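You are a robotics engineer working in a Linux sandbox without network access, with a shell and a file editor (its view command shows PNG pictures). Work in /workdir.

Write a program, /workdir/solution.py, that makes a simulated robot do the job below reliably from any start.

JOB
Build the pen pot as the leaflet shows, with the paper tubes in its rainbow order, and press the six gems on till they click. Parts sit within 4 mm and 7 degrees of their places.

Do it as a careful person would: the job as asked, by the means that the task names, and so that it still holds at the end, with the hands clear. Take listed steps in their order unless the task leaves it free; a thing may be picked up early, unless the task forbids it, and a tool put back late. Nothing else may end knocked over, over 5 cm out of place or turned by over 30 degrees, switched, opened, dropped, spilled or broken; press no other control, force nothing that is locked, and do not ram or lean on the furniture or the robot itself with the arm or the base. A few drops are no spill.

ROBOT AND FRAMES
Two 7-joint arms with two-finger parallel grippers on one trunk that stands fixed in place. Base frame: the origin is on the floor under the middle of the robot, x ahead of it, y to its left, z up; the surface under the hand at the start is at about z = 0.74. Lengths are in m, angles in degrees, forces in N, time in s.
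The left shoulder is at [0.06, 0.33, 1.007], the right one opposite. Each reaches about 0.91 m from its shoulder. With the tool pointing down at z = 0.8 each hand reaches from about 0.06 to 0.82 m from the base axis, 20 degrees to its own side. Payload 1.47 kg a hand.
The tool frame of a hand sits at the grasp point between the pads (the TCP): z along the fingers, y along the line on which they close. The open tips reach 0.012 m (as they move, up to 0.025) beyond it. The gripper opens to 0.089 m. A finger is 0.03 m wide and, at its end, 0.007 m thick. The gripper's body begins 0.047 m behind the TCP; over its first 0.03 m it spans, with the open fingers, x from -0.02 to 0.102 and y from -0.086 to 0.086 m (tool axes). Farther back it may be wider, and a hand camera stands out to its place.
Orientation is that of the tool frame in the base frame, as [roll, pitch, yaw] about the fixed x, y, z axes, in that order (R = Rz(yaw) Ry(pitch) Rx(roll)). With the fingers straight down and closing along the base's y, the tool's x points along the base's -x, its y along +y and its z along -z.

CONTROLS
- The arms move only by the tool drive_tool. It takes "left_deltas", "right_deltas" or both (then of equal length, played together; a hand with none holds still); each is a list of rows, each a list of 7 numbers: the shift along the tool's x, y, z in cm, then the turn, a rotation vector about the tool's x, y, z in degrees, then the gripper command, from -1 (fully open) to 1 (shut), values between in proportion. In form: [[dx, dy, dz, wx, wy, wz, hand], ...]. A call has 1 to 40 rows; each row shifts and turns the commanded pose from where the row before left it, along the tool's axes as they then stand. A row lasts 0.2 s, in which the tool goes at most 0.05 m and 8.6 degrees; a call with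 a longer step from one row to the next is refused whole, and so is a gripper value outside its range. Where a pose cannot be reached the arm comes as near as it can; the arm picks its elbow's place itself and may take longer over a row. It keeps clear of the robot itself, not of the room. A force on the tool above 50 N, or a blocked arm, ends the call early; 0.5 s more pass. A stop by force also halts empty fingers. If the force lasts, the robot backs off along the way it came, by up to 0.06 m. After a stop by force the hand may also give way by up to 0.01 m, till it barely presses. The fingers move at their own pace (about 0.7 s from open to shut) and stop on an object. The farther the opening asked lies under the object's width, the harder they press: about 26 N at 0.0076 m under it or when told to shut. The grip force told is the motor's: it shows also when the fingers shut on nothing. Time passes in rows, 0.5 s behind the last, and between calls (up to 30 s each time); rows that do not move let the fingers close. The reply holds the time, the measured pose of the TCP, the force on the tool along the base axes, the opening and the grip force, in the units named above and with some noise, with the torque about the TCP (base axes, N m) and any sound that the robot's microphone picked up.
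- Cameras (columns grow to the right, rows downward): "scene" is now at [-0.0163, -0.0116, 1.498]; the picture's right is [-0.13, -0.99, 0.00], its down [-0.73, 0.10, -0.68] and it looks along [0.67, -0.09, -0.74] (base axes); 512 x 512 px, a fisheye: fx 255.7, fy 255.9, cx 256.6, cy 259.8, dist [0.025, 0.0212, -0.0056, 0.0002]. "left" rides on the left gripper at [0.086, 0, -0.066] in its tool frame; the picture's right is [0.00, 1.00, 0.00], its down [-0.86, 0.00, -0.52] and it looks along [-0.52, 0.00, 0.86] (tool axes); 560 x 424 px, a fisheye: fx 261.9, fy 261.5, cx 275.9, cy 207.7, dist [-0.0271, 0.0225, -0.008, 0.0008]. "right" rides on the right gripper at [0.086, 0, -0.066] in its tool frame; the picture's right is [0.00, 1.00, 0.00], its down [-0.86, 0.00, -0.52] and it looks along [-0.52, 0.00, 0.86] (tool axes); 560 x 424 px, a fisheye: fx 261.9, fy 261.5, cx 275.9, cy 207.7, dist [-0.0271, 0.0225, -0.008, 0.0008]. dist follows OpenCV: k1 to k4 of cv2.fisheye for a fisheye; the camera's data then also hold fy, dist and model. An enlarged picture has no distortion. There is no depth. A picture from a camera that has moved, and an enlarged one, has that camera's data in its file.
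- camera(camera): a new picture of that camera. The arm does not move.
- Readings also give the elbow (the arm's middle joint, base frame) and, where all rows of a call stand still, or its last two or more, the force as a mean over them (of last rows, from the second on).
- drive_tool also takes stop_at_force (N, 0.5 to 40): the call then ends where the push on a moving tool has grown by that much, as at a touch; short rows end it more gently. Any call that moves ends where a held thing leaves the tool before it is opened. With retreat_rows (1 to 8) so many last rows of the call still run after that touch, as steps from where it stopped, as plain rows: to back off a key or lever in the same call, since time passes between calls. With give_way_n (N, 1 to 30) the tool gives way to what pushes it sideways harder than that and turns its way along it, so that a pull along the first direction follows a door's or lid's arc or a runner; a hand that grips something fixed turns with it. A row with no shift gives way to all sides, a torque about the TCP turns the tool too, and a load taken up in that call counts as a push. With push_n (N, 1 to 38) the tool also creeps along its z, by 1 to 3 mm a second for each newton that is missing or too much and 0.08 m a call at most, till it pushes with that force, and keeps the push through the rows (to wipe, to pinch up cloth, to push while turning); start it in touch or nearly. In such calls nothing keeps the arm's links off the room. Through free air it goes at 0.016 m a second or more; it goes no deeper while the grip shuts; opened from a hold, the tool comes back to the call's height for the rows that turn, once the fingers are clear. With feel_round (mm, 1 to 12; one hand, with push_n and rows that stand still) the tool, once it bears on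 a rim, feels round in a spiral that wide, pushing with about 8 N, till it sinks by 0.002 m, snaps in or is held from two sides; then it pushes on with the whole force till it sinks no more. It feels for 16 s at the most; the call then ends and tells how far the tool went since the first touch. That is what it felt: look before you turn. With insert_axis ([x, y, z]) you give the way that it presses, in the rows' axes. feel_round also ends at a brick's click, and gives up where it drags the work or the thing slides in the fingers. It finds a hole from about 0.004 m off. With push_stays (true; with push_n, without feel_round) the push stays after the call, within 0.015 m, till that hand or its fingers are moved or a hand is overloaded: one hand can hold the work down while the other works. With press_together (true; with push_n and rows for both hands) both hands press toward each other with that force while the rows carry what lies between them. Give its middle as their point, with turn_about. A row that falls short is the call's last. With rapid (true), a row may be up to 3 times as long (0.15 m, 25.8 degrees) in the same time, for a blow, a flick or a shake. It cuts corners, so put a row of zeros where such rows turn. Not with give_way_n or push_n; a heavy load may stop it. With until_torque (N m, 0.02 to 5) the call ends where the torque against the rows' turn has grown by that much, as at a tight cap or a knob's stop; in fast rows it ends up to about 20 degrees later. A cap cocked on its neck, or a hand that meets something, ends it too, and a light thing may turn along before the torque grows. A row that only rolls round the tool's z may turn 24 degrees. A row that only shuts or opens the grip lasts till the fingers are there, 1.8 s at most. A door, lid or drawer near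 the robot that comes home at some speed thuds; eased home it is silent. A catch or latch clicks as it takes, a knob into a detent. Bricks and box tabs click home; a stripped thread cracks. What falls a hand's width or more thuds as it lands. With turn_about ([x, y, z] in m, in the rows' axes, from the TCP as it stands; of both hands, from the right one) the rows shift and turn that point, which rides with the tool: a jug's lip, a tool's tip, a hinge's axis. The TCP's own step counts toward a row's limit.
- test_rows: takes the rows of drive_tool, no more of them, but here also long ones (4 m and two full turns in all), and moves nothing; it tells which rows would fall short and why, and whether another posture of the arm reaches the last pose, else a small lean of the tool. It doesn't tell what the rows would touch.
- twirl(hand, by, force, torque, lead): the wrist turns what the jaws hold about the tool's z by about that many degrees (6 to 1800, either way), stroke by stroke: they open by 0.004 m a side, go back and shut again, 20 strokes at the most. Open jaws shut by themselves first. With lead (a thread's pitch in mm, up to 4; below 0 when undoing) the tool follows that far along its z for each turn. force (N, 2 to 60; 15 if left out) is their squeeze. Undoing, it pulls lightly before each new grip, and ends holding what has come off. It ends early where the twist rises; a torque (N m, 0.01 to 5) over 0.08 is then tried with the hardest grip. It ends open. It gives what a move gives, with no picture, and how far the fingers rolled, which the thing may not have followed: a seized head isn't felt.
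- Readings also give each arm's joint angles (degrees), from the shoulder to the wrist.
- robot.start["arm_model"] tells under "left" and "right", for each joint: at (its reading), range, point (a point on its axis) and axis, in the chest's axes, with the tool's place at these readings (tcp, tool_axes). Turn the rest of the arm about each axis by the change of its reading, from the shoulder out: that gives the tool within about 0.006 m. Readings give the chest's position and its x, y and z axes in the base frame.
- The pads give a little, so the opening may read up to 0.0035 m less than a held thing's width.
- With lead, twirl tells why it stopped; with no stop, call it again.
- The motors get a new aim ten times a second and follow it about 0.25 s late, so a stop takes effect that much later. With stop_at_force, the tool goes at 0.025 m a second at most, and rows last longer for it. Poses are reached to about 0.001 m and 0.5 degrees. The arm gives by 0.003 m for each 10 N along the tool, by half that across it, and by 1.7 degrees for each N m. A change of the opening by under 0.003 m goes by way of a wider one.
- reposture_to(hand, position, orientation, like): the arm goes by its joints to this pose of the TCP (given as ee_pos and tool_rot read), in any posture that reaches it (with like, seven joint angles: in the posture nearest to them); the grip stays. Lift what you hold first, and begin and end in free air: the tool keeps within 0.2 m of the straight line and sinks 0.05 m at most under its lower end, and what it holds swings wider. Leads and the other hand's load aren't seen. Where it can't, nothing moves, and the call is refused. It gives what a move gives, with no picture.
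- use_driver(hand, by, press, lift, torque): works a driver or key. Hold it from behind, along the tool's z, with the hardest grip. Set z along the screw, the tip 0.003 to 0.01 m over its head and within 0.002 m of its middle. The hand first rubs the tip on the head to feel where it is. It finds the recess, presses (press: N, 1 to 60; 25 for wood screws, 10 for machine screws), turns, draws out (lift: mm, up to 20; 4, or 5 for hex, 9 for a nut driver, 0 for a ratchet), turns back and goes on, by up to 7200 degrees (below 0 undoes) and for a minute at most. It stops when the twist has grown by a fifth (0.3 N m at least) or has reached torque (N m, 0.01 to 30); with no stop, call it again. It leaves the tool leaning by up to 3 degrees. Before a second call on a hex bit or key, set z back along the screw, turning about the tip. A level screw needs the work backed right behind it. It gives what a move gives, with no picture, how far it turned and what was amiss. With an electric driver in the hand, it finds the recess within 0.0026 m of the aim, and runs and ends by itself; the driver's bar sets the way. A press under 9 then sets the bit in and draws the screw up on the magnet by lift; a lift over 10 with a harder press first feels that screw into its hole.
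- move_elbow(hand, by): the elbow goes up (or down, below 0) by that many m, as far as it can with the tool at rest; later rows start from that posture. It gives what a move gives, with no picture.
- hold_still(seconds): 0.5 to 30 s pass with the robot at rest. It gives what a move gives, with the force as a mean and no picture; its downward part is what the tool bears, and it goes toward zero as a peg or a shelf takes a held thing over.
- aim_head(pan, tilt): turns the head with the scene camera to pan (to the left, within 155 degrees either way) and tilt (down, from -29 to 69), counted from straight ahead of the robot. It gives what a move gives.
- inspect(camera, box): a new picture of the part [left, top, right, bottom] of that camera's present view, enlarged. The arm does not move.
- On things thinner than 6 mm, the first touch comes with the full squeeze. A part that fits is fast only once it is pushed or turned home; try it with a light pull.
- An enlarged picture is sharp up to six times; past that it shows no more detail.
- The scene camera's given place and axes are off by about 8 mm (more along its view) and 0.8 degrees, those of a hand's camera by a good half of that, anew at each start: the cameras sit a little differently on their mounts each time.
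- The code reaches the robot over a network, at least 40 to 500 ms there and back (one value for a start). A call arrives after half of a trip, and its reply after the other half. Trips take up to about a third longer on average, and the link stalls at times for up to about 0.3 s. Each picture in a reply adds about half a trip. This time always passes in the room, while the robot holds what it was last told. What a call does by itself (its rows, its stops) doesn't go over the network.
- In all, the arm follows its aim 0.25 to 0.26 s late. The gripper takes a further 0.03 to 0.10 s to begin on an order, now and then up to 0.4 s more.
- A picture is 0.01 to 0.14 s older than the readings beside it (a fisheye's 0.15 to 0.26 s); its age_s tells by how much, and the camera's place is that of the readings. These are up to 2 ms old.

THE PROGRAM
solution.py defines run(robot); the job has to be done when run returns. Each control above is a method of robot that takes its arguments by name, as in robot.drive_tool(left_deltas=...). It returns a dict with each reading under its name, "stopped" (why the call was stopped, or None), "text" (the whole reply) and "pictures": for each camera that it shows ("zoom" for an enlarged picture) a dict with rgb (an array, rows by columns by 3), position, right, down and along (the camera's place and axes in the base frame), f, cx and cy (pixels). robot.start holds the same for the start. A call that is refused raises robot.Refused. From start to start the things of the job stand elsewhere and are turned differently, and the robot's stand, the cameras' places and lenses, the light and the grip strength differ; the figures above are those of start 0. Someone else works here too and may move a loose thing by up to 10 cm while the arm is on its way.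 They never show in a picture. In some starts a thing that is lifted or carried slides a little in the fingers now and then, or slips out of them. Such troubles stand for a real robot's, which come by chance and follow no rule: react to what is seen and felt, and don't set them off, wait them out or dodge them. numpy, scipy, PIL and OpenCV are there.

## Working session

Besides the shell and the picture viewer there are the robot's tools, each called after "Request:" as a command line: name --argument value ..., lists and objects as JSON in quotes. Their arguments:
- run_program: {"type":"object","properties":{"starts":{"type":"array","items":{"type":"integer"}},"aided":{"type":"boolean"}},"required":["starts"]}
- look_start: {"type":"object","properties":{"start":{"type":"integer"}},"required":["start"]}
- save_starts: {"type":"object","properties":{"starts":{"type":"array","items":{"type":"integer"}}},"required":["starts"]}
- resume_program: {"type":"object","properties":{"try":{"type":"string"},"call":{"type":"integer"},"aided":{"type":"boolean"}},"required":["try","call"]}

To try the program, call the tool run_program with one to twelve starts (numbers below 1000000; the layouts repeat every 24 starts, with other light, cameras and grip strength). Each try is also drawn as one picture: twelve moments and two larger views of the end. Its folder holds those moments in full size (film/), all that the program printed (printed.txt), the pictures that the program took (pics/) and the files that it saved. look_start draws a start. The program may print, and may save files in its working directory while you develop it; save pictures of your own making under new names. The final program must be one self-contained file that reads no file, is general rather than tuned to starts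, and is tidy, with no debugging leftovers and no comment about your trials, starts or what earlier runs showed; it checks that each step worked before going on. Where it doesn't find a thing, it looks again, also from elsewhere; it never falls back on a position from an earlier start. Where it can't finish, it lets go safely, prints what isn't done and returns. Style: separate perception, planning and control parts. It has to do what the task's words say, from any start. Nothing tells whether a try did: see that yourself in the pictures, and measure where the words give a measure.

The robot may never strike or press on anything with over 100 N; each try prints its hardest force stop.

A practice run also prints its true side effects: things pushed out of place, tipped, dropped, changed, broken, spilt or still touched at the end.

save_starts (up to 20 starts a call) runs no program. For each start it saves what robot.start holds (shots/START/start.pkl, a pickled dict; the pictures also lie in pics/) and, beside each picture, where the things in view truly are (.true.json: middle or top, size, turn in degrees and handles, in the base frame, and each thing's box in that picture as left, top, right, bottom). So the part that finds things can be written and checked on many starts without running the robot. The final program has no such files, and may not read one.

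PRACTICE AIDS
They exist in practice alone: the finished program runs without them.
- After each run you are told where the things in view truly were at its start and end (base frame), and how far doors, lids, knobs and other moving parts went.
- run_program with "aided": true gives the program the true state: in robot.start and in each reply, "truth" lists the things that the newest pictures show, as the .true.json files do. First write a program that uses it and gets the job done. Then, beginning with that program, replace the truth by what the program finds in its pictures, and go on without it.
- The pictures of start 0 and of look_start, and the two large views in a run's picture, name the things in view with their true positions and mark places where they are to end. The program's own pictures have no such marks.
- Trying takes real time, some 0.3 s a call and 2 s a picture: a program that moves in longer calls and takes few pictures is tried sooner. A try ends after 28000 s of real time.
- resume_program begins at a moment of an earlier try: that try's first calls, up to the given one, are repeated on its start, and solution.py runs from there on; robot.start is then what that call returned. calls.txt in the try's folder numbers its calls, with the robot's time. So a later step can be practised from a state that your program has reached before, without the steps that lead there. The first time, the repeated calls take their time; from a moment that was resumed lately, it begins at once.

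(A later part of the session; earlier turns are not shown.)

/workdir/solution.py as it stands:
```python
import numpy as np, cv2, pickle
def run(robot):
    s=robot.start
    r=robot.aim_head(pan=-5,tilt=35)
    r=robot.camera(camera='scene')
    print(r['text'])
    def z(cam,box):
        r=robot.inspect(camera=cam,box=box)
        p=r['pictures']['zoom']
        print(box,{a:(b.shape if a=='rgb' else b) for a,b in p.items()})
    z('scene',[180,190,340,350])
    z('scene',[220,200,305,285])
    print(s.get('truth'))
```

```bash
cd /workdir; ls -R runs; cat runs/002_start1/calls.txt; head -c 2500 runs/002_start1/printed.txt
```

```text
runs:
002_start1

runs/002_start1:
calls.txt
film
film.png
pics
printed.txt
solution.py

runs/002_start1/film:
00_0s.png
01_0s.png
02_0s.png
03_1s.png
04_1s.png
05_1s.png
06_1s.png
07_1s.png
08_1s.png
09_2s.png
10_2s.png
11_2s.png

runs/002_start1/pics:
000_left.json
000_left.png
000_right.json
000_right.png
000_scene.json
000_scene.png
002_scene.json
002_scene.png
003_zoom.json
003_zoom.png
004_zoom.json
004_zoom.png
1 1.3 s aim_head
2 1.4 s camera
3 1.5 s inspect
4 1.6 s inspect
taken
[180, 190, 340, 350] {'position': array([-0.0057, -0.0086,  1.5179]), 'right': array([-0.0883, -0.9961,  0.    ]), 'down': array([-0.5708,  0.0506, -0.8196]), 'along': array([ 0.8164, -0.0723, -0.573 ]), 'f': 762.1, 'cx': 244.2, 'cy': 221.3, 'age_s': 0.231, 'rgb': (512, 512, 3)}
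[220, 200, 305, 285] {'position': array([-0.0057, -0.0086,  1.5179]), 'right': array([-0.0883, -0.9961,  0.    ]), 'down': array([-0.5708,  0.0506, -0.8196]), 'along': array([ 0.8164, -0.0724, -0.573 ]), 'f': 1499.9, 'cx': 219.6, 'cy': 361.3, 'age_s': 0.228, 'rgb': (512, 512, 3)}
[{'name': 'paper tube', 'centre': [0.64, 0.15, 0.795], 'size': [0.014, 0.014, 0.095], 'yaw': -90.0, 'tilt': 0, 'foot_top_z': [0.748, 0.843]}, {'name': 'paper tube', 'centre': [0.64, -0.195, 0.795], 'size': [0.014, 0.014, 0.095], 'yaw': -90.0, 'tilt': 0, 'foot_top_z': [0.748, 0.843]}, {'name': 'paper tube', 'centre': [0.71, 0.085, 0.795], 'size': [0.014, 0.014, 0.095], 'yaw': -90.0, 'tilt': 0, 'foot_top_z': [0.748, 0.843]}, {'name': 'paper tube', 'centre': [0.71, -0.26, 0.795], 'size': [0.014, 0.014, 0.095], 'yaw': -90.0, 'tilt': 0, 'foot_top_z': [0.748, 0.843]}, {'name': 'paper tube', 'centre': [0.71, 0.215, 0.795], 'size': [0.014, 0.014, 0.095], 'yaw': -90.0, 'tilt': 0, 'foot_top_z': [0.748, 0.843]}, {'name': 'paper tube', 'centre': [0.64, -0.325, 0.795], 'size': [0.014, 0.014, 0.095], 'yaw': -90.0, 'tilt': 0, 'foot_top_z': [0.748, 0.843]}, {'name': 'paper tube', 'centre': [0.71, -0.195, 0.795], 'size': [0.014, 0.014, 0.095], 'yaw': -90.0, 'tilt': 0, 'foot_top_z': [0.748, 0.843]}, {'name': 'paper tube', 'centre': [0.71, 0.15, 0.795], 'size': [0.014, 0.014, 0.095], 'yaw': -90.0, 'tilt': 0, 'foot_top_z': [0.748, 0.843]}, {'name': 'paper tube', 'centre': [0.64, -0.26, 0.795], 'size': [0.014, 0.014, 0.095], 'yaw': -90.0, 'tilt': 0, 'foot_top_z': [0.748, 0.843]}, {'name': 'paper tube', 'centre': [0.64, 0.085, 0.795], 'size': [0.014, 0.014, 0.095], 'yaw': -90.0, 'tilt': 0, 'foot_top_z': [0.748, 0.843]}, {'name': 'paper tube', 'centre': [0.71, -0.325, 0.795], 'size': [0.014, 0.014, 0.095], 'yaw': -90.0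, 'tilt': 0, 'foot_top_z': [0.748, 0.843]}, {'name': 'paper tube', 'centre': [0.64, 0.215, 0.795], 'size': [0.014, 0.014, 0.095], 'yaw': -90.0, 'tilt': 0, 'foot_top_z': [0.748, 0.843]}, {'name': 'card liner', 'centre': [0.658, 0.299, 0.795], 'size': [0.043, 0.043, 0.094], 'yaw': 9.0, 'tilt': 0, 'foot_top_z': [0.748, 0.842]}, {'name': 'stud collar', 'centre': [0.51, 0.224, 0.76], 'size': [0.088, 0.088, 0.024],
```

View /workdir/runs/002_start1/film.png

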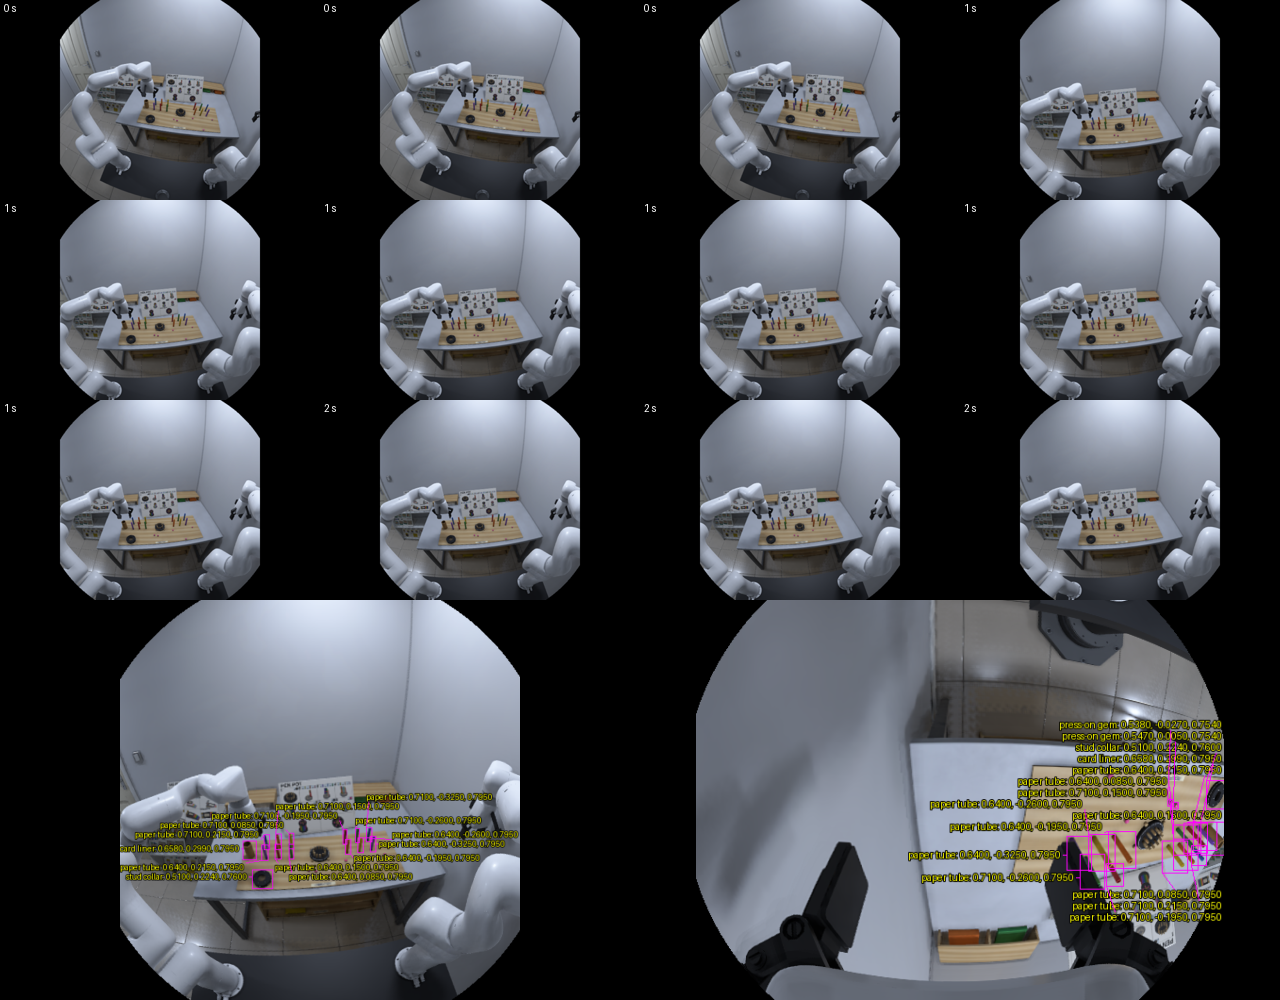

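View /workdir/runs/002_start1/pics/003_zoom.png

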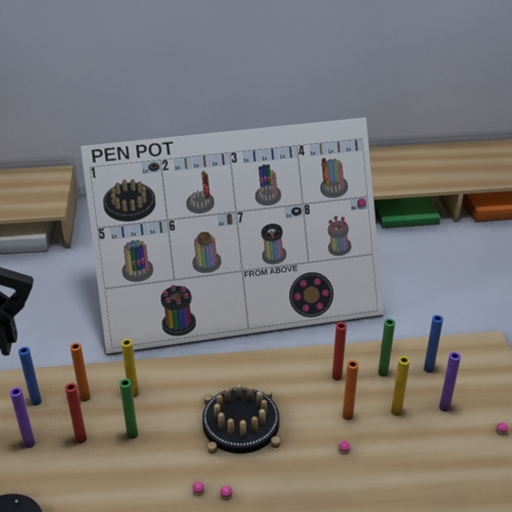

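View /workdir/runs/002_start1/pics/004_zoom.png

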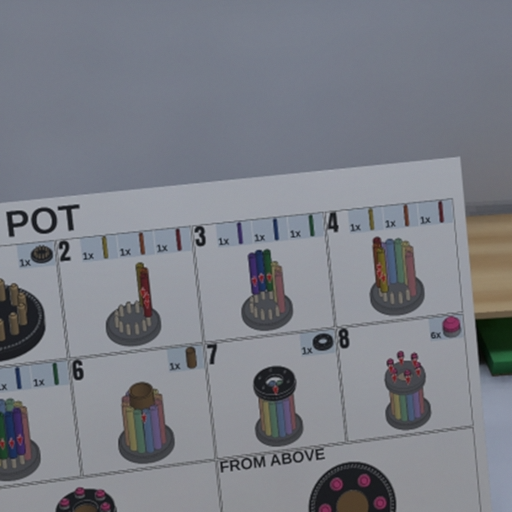

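```bash
cd /workdir; cat > devlib.py <<'E'
import numpy as np, cv2, pickle, math
from scipy.spatial.transform import Rotation as Rot
def rpy(r): return Rot.from_euler('xyz',r,degrees=True).as_matrix()
def Rz(a): return Rot.from_euler('z',a,degrees=True).as_matrix()
def Ry(a): return Rot.from_euler('y',a,degrees=True).as_matrix()
def Rx(a): return Rot.from_euler('x',a,degrees=True).as_matrix()
DOWN=np.diag([-1.,1,-1])
def down(yaw=0,tilt=0): return Rz(yaw)@Ry(-tilt)@DOWN
def project(p,P):
    P=np.asarray(P,float)-p['position']
    x,y,z=P@p['right'],P@p['down'],P@p['along']
    if p.get('model')=='fisheye':
        r=np.hypot(x,y)+1e-12; th=np.arctan2(r,z); k=p['dist']; t2=th*th
        d=th*(1+t2*(k[0]+t2*(k[1]+t2*(k[2]+t2*k[3]))))
        return np.stack([p['cx']+p['f']*d*x/r,p['cy']+p['fy']*d*y/r],-1)
    return np.stack([p['cx']+p['f']*x/z,p['cy']+p['f']*y/z],-1)
class Bot:
    def __init__(s,robot):
        s.r=robot; s.last=robot.start; s.grip={'left':-1,'right':-1}; s.n=0; s.pics={}
        s.pics.update(robot.start['pictures']); s.log=[]
    def take(s,r):
        if 'left_ee_pos' in r: s.last=r
        s.pics.update(r.get('pictures',{})); return r
    def pose(s,h): return np.array(s.last[h+'_ee_pos']),rpy(s.last[h+'_tool_rot'])
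    def rows(s,p0,R0,p,R,g,step=0.04,ang=8):
        rv=Rot.from_matrix(R0.T@R).as_rotvec(degrees=True)
        n=max(1,math.ceil(np.linalg.norm(p-p0)/step),math.ceil(np.linalg.norm(rv)/ang))
        out=[];Rc=R0
        for i in range(n):
            out.append([*(Rc.T@(p-p0)/n*100),*(rv/n),g]); Rc=Rc@Rot.from_rotvec(rv/n,degrees=True).as_matrix()
        return [[float(v) for v in r] for r in out]
    def move(s,h,p=None,R=None,g=None,step=0.04,d=None,**kw):
        p0,R0=s.pose(h)
        if g is not None: s.grip[h]=g
        if d is not None: p=p0+np.array(d)
        rows=s.rows(p0,R0,p0 if p is None else np.array(p,float),R0 if R is None else R,s.grip[h],step)
        for i in range(0,len(rows),40):
            r=s.take(s.r.drive_tool(**{h+'_deltas':rows[i:i+40]},**kw))
        if r['stopped']: print('STOP',r['stopped'])
        return r
    def cam(s,c):
        return s.take(s.r.camera(camera=c))['pictures'][c]
    def zoom(s,c,P,half):
        p=s.cam(c); u,v=project(p,P)
        z=s.take(s.r.inspect(camera=c,box=[int(u-half),int(v-half),int(u+half),int(v+half)]))['pictures']['zoom']
        return z
    def box(s,c,b):
        return s.take(s.r.inspect(camera=c,box=[int(x) for x in b]))['pictures']['zoom']
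E
cat > mk.sh <<'E'
#!/bin/bash
cat /workdir/devlib.py $1 > /workdir/solution.py
E
chmod +x mk.sh
cat > t1.py <<'E'
def run(robot):
    b=Bot(robot)
    r=b.move('left',[0.45,0.35,1.05],down())
    print(r['text']); print(list(r['pictures']))
    r=b.move('right',[0.66,-0.055,1.0],down(0,35))
    print(r['text'])
    p=b.cam('right')
    for cx in (200,280,360):
        for cy in (150,230,310):
            b.box('right',[cx-48,cy-48,cx+48,cy+48])
    r=b.move('right',[0.68,-0.055,0.88],down(0,-10))
    b.zoom('right',[0.64,-0.055,0.77],90)
    r=b.move('right',[0.58,-0.055,0.83],down(0,20))
    b.zoom('right',[0.64,-0.055,0.77],90)
    r=b.move('right',[0.58,-0.0,0.95],down(0,0))
    r=b.move('right',[0.55,-0.0,0.80],down(0,0))
    b.zoom('right',[0.547,0.005,0.754],45)
    r=b.move('right',[0.45,-0.2,1.0],down(0,0))
    r=b.move('left',[0.55,0.224,0.86],down(0,-10))
    b.zoom('left',[0.51,0.224,0.76],90)
    r=b.move('left',[0.46,0.224,0.80],down(0,20))
    b.zoom('left',[0.51,0.224,0.76],90)
    r=b.move('left',[0.5,0.3,0.92],down(0,0))
    r=b.move('left',[0.68,0.3,0.92],down(0,0))
    b.zoom('left',[0.658,0.299,0.8],90)
    b.zoom('left',[0.64,0.215,0.8],70)
E
./mk.sh t1.py
```

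```text
(no output)
```

Request:
run_program --starts '[1]'

```text
start 1: the program ran to its end; ended at 26 s after 35 calls; force stops 0; side effects: none; picture: runs/003_start1/film.png
truly, at the start (base frame, m): paper tube middle [0.64, 0.15, 0.795], turned -90.0 degrees; paper tube middle [0.64, -0.195, 0.795], turned -90.0 degrees; paper tube middle [0.71, 0.085, 0.795], turned -90.0 degrees; paper tube middle [0.71, -0.26, 0.795], turned -90.0 degrees; paper tube middle [0.71, 0.215, 0.795], turned -90.0 degrees; paper tube middle [0.64, -0.325, 0.795], turned -90.0 degrees; paper tube middle [0.71, -0.195, 0.795], turned -90.0 degrees; paper tube middle [0.71, 0.15, 0.795], turned -90.0 degrees; paper tube middle [0.64, -0.26, 0.795], turned -90.0 degrees; paper tube middle [0.64, 0.085, 0.795], turned -90.0 degrees; paper tube middle [0.71, -0.325, 0.795], turned -90.0 degrees; paper tube middle [0.64, 0.215, 0.795], turned -90.0 degrees; card liner middle [0.658, 0.299, 0.795], turned 9.0 degrees; stud collar middle [0.51, 0.224, 0.76], turned -80.0 degrees; press-on gem middle [0.547, 0.005, 0.754], turned -35.0 degrees; press-on gem middle [0.538, -0.027, 0.754], turned -94.0 degrees
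truly, at the end (base frame, m): paper tube middle [0.64, 0.15, 0.795], turned -90.0 degrees; paper tube middle [0.64, -0.195, 0.795], turned -90.0 degrees; paper tube middle [0.71, 0.085, 0.795], turned -90.0 degrees; paper tube middle [0.71, -0.26, 0.795], turned -90.0 degrees; paper tube middle [0.71, 0.215, 0.795], turned -90.0 degrees; paper tube middle [0.64, -0.325, 0.795], turned -90.0 degrees; paper tube middle [0.71, -0.195, 0.795], turned -90.0 degrees; paper tube middle [0.71, 0.15, 0.795], turned -90.0 degrees; paper tube middle [0.64, -0.26, 0.795], turned -90.0 degrees; paper tube middle [0.64, 0.085, 0.795], turned -90.0 degrees; paper tube middle [0.71, -0.325, 0.795], turned -90.0 degrees; paper tube middle [0.64, 0.215, 0.795], turned -90.0 degrees; card liner middle [0.658, 0.299, 0.795], turned 9.0 degrees; stud collar middle [0.51, 0.224, 0.76], turned -80.0 degrees; press-on gem middle [0.547, 0.005, 0.754], turned -35.0 degrees; press-on gem middle [0.538, -0.027, 0.754], turned -94.0 degrees
clock: 1.6
left_ee_pos: [0.4496, 0.3491, 1.0504]
left_tool_rot: [-179.9, 0.3, 180.0]
left_wrist_force: [-1.0, 0.1, -0.8]
left_wrist_torque: [0.03, 0.0, -0.01]
left_opening: 0.089
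left_finger_force: 0.0
left_joint angles: [78.3, -45.2, -57.2, 118.5, -36.7, 89.9, -149.3]
left_elbow: [0.0657, 0.5219, 1.2341]
right_ee_pos: [0.3582, -0.5975, 1.083]
right_tool_rot: [-180.0, 0.0, -180.0]
right_wrist_force: [-0.8, 0.0, 0.7]
right_wrist_torque: [-0.02, 0.03, 0.03]
right_opening: 0.0887
right_finger_force: 0.1
right_joint angles: [-51.8, -15.3, 8.5, 113.5, 2.3, 81.6, 136.0]
right_elbow: [0.0476, -0.3032, 1.3036]
left joints allow a turn about the tool's z of: [50.0, -350.0]
chest position: [0.0, -0.0002, 1.0069]
chest axes: [[1.0, 0.0001, 0.0], [-0.0001, 1.0, 0.0001], [0.0, -0.0001, 1.0]]
head pan, tilt: [11.4, 43.5]
[]
clock: 6.1
left_ee_pos: [0.4496, 0.3499, 1.0505]
left_tool_rot: [180.0, 0.1, -179.9]
left_wrist_force: [0.1, 0.7, 0.0]
left_wrist_torque: [0.02, -0.02, -0.01]
left_opening: 0.089
left_finger_force: 0.1
left_joint angles: [78.4, -45.1, -57.3, 118.2, -36.6, 90.1, -149.4]
left_elbow: [0.0657, 0.5219, 1.2341]
right_ee_pos: [0.6598, -0.0559, 1.0013]
right_tool_rot: [179.9, 35.2, 180.0]
right_wrist_force: [-0.2, -0.1, 0.1]
right_wrist_torque: [0.0, 0.01, 0.02]
right_opening: 0.0887
right_finger_force: 0.0
right_joint angles: [-88.9, -53.1, 95.9, 100.0, 57.0, 44.2, 175.1]
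right_elbow: [0.1079, -0.0897, 1.181]
right joints allow a turn about the tool's z of: [0.0, -360.0]
chest position: [0.0, -0.0001, 1.0069]
chest axes: [[1.0, 0.0, 0.0], [0.0, 1.0, 0.0], [0.0, 0.0, 1.0]]
head pan, tilt: [11.4, 43.5]
```

```bash
cd /workdir; ls runs/003_start1/pics | grep png | tr '\n' ' '; cat > mont.py <<'E'
import sys,cv2,numpy as np,glob,os
# mont.py out cols files...
out=sys.argv[1];cols=int(sys.argv[2]);fs=sys.argv[3:]
ims=[cv2.imread(f) for f in fs]
h=max(i.shape[0] for i in ims);w=max(i.shape[1] for i in ims)
rows=(len(ims)+cols-1)//cols
M=np.zeros((rows*h,cols*w,3),np.uint8)
for k,(i,f) in enumerate(zip(ims,fs)):
    if os.environ.get('FLIP'): i=i[::-1,::-1]
    i=i.copy();cv2.putText(i,os.path.basename(f)[:-4],(3,14),0,0.45,(0,255,255),1)
    M[k//cols*h:k//cols*h+i.shape[0],k%cols*w:k%cols*w+i.shape[1]]=i
s=float(os.environ.get('S',1))
if s!=1: M=cv2.resize(M,None,fx=s,fy=s,interpolation=cv2.INTER_AREA if s<1 else cv2.INTER_CUBIC)
cv2.imwrite(out,M)
E
cd runs/003_start1/pics; FLIP=1 python3 ../../../mont.py /workdir/v/a.png 3 012_zoom.png 009_zoom.png 006_zoom.png 011_zoom.png 008_zoom.png 005_zoom.png 010_zoom.png 007_zoom.png 004_zoom.png
```

```text
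000_left.png 000_right.png 000_scene.png 004_right.png 005_zoom.png 006_zoom.png 007_zoom.png 008_zoom.png 009_zoom.png 010_zoom.png 011_zoom.png 012_zoom.png 013_zoom.png 015_right.png 016_zoom.png 019_right.png 020_zoom.png 023_right.png 024_zoom.png 028_left.png 029_zoom.png 031_left.png 032_zoom.png 036_left.png 037_zoom.png 038_left.png 039_zoom.png [ WARN:0@0.115] global loadsave.cpp:275 findDecoder imread_('004_zoom.png'): can't open/read file: check file path/integrity
Traceback (most recent call last):
  File "/workdir/runs/003_start1/pics/../../../mont.py", line 5, in <module>
    h=max(i.shape[0] for i in ims);w=max(i.shape[1] for i in ims)
  File "/workdir/runs/003_start1/pics/../../../mont.py", line 5, in <genexpr>
    h=max(i.shape[0] for i in ims);w=max(i.shape[1] for i in ims)
          ^^^^^^^
AttributeError: 'NoneType' object has no attribute 'shape'
```

View /workdir/v/a.png

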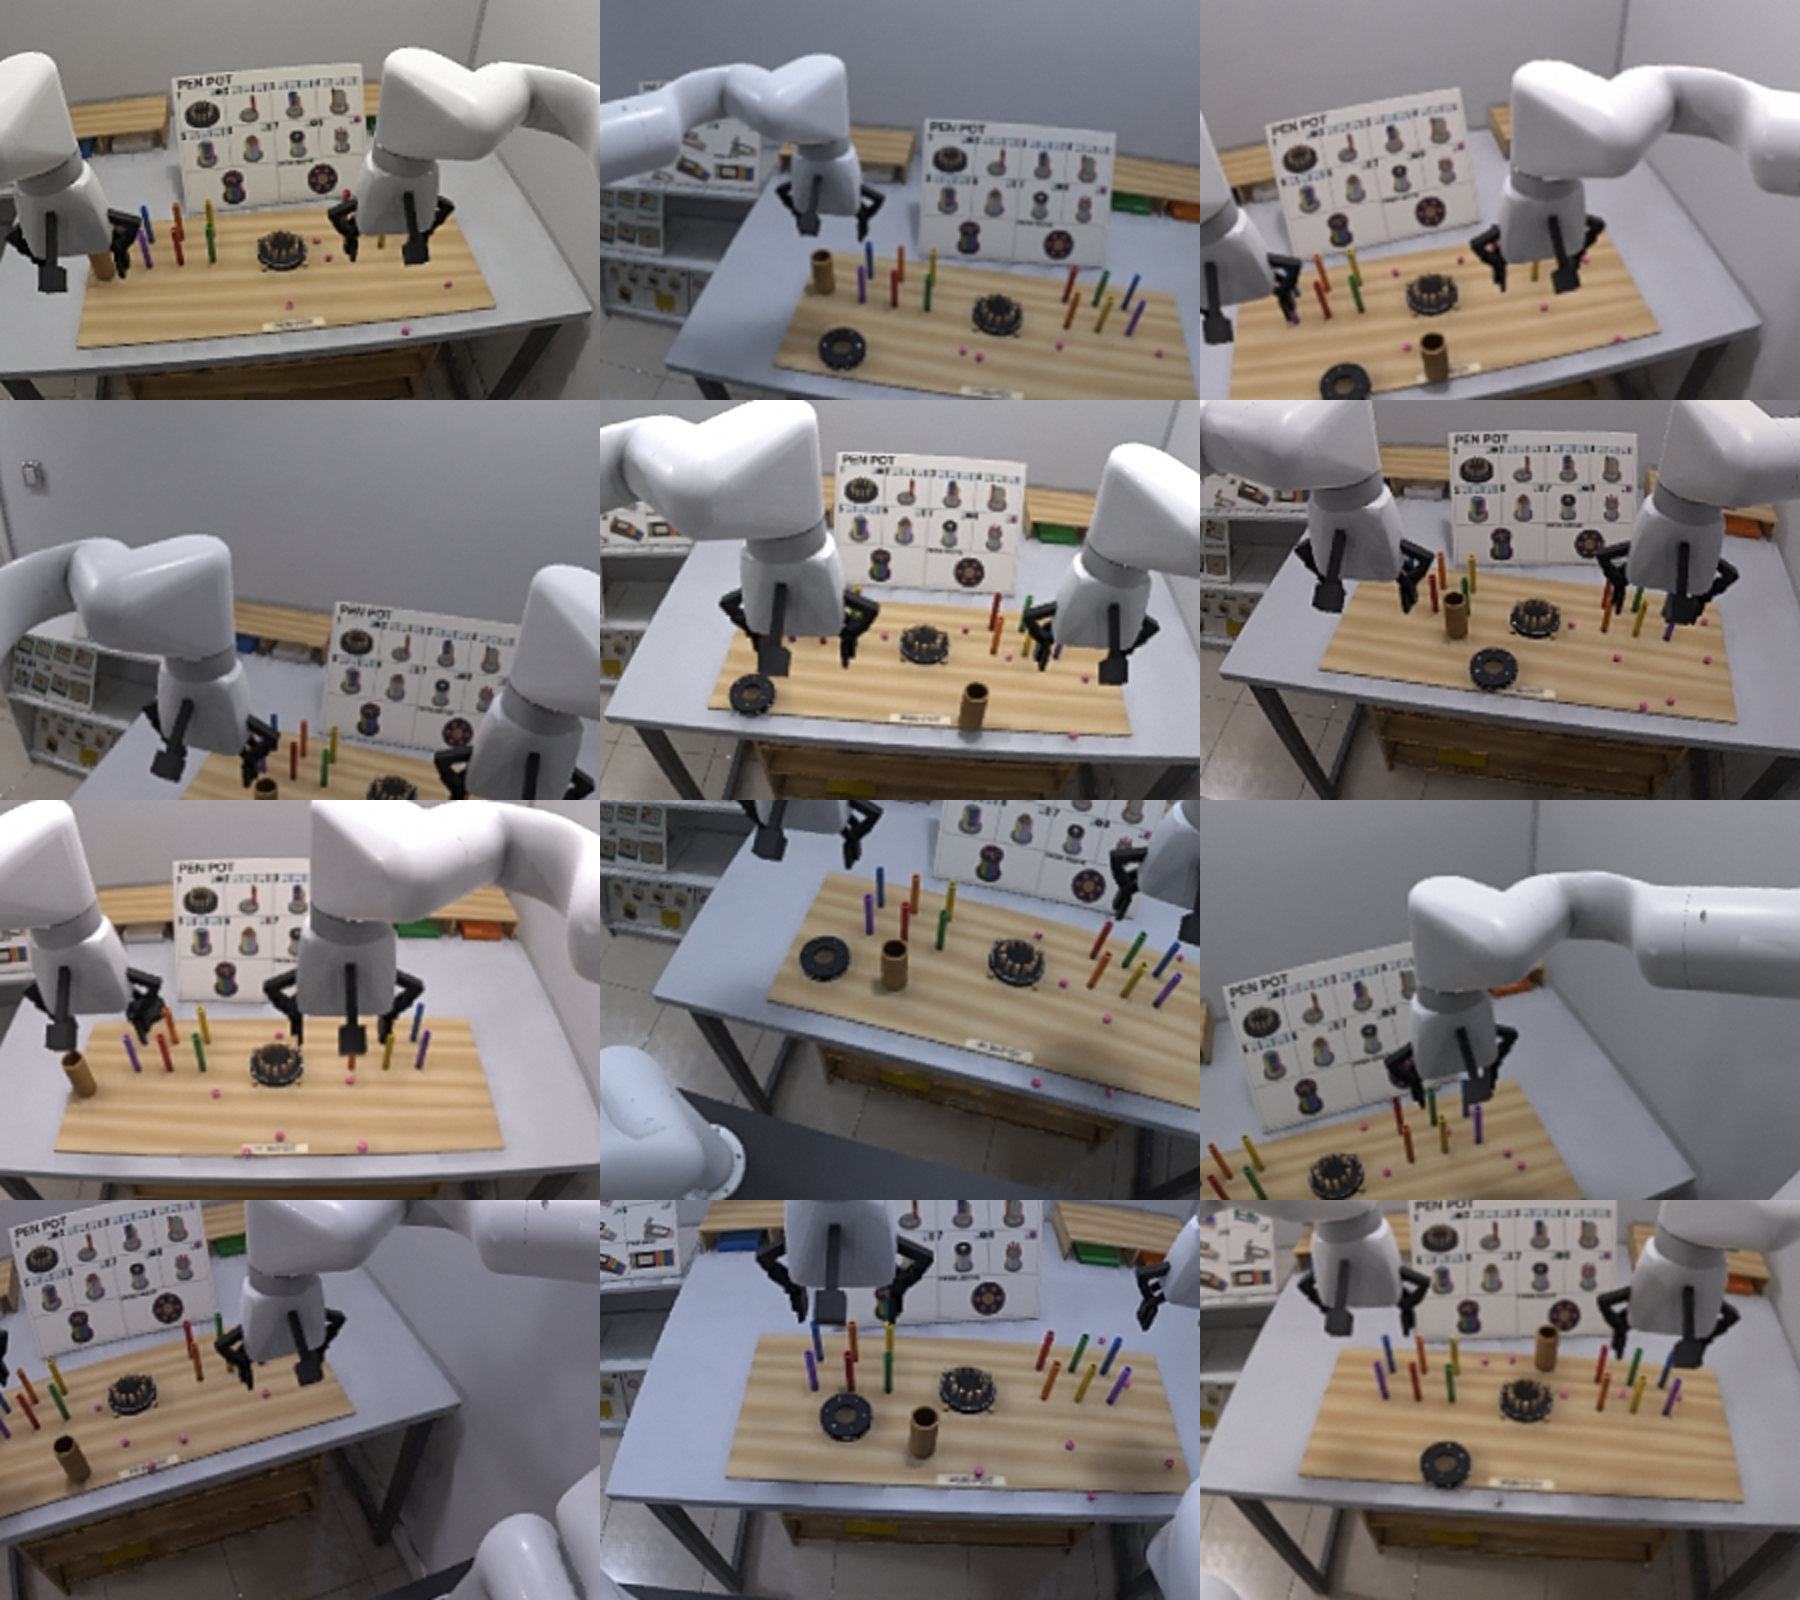

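```bash
cd /workdir/runs/003_start1/pics; FLIP=1 python3 ../../../mont.py /workdir/v/b.png 3 013_zoom.png 010_zoom.png 007_zoom.png 012_zoom.png 009_zoom.png 006_zoom.png 011_zoom.png 008_zoom.png 005_zoom.png; FLIP=1 python3 ../../../mont.py /workdir/v/c.png 3 016_zoom.png 020_zoom.png 024_zoom.png 029_zoom.png 032_zoom.png 037_zoom.png 039_zoom.png 023_right.png 004_right.png
```

```text
(no output)
```

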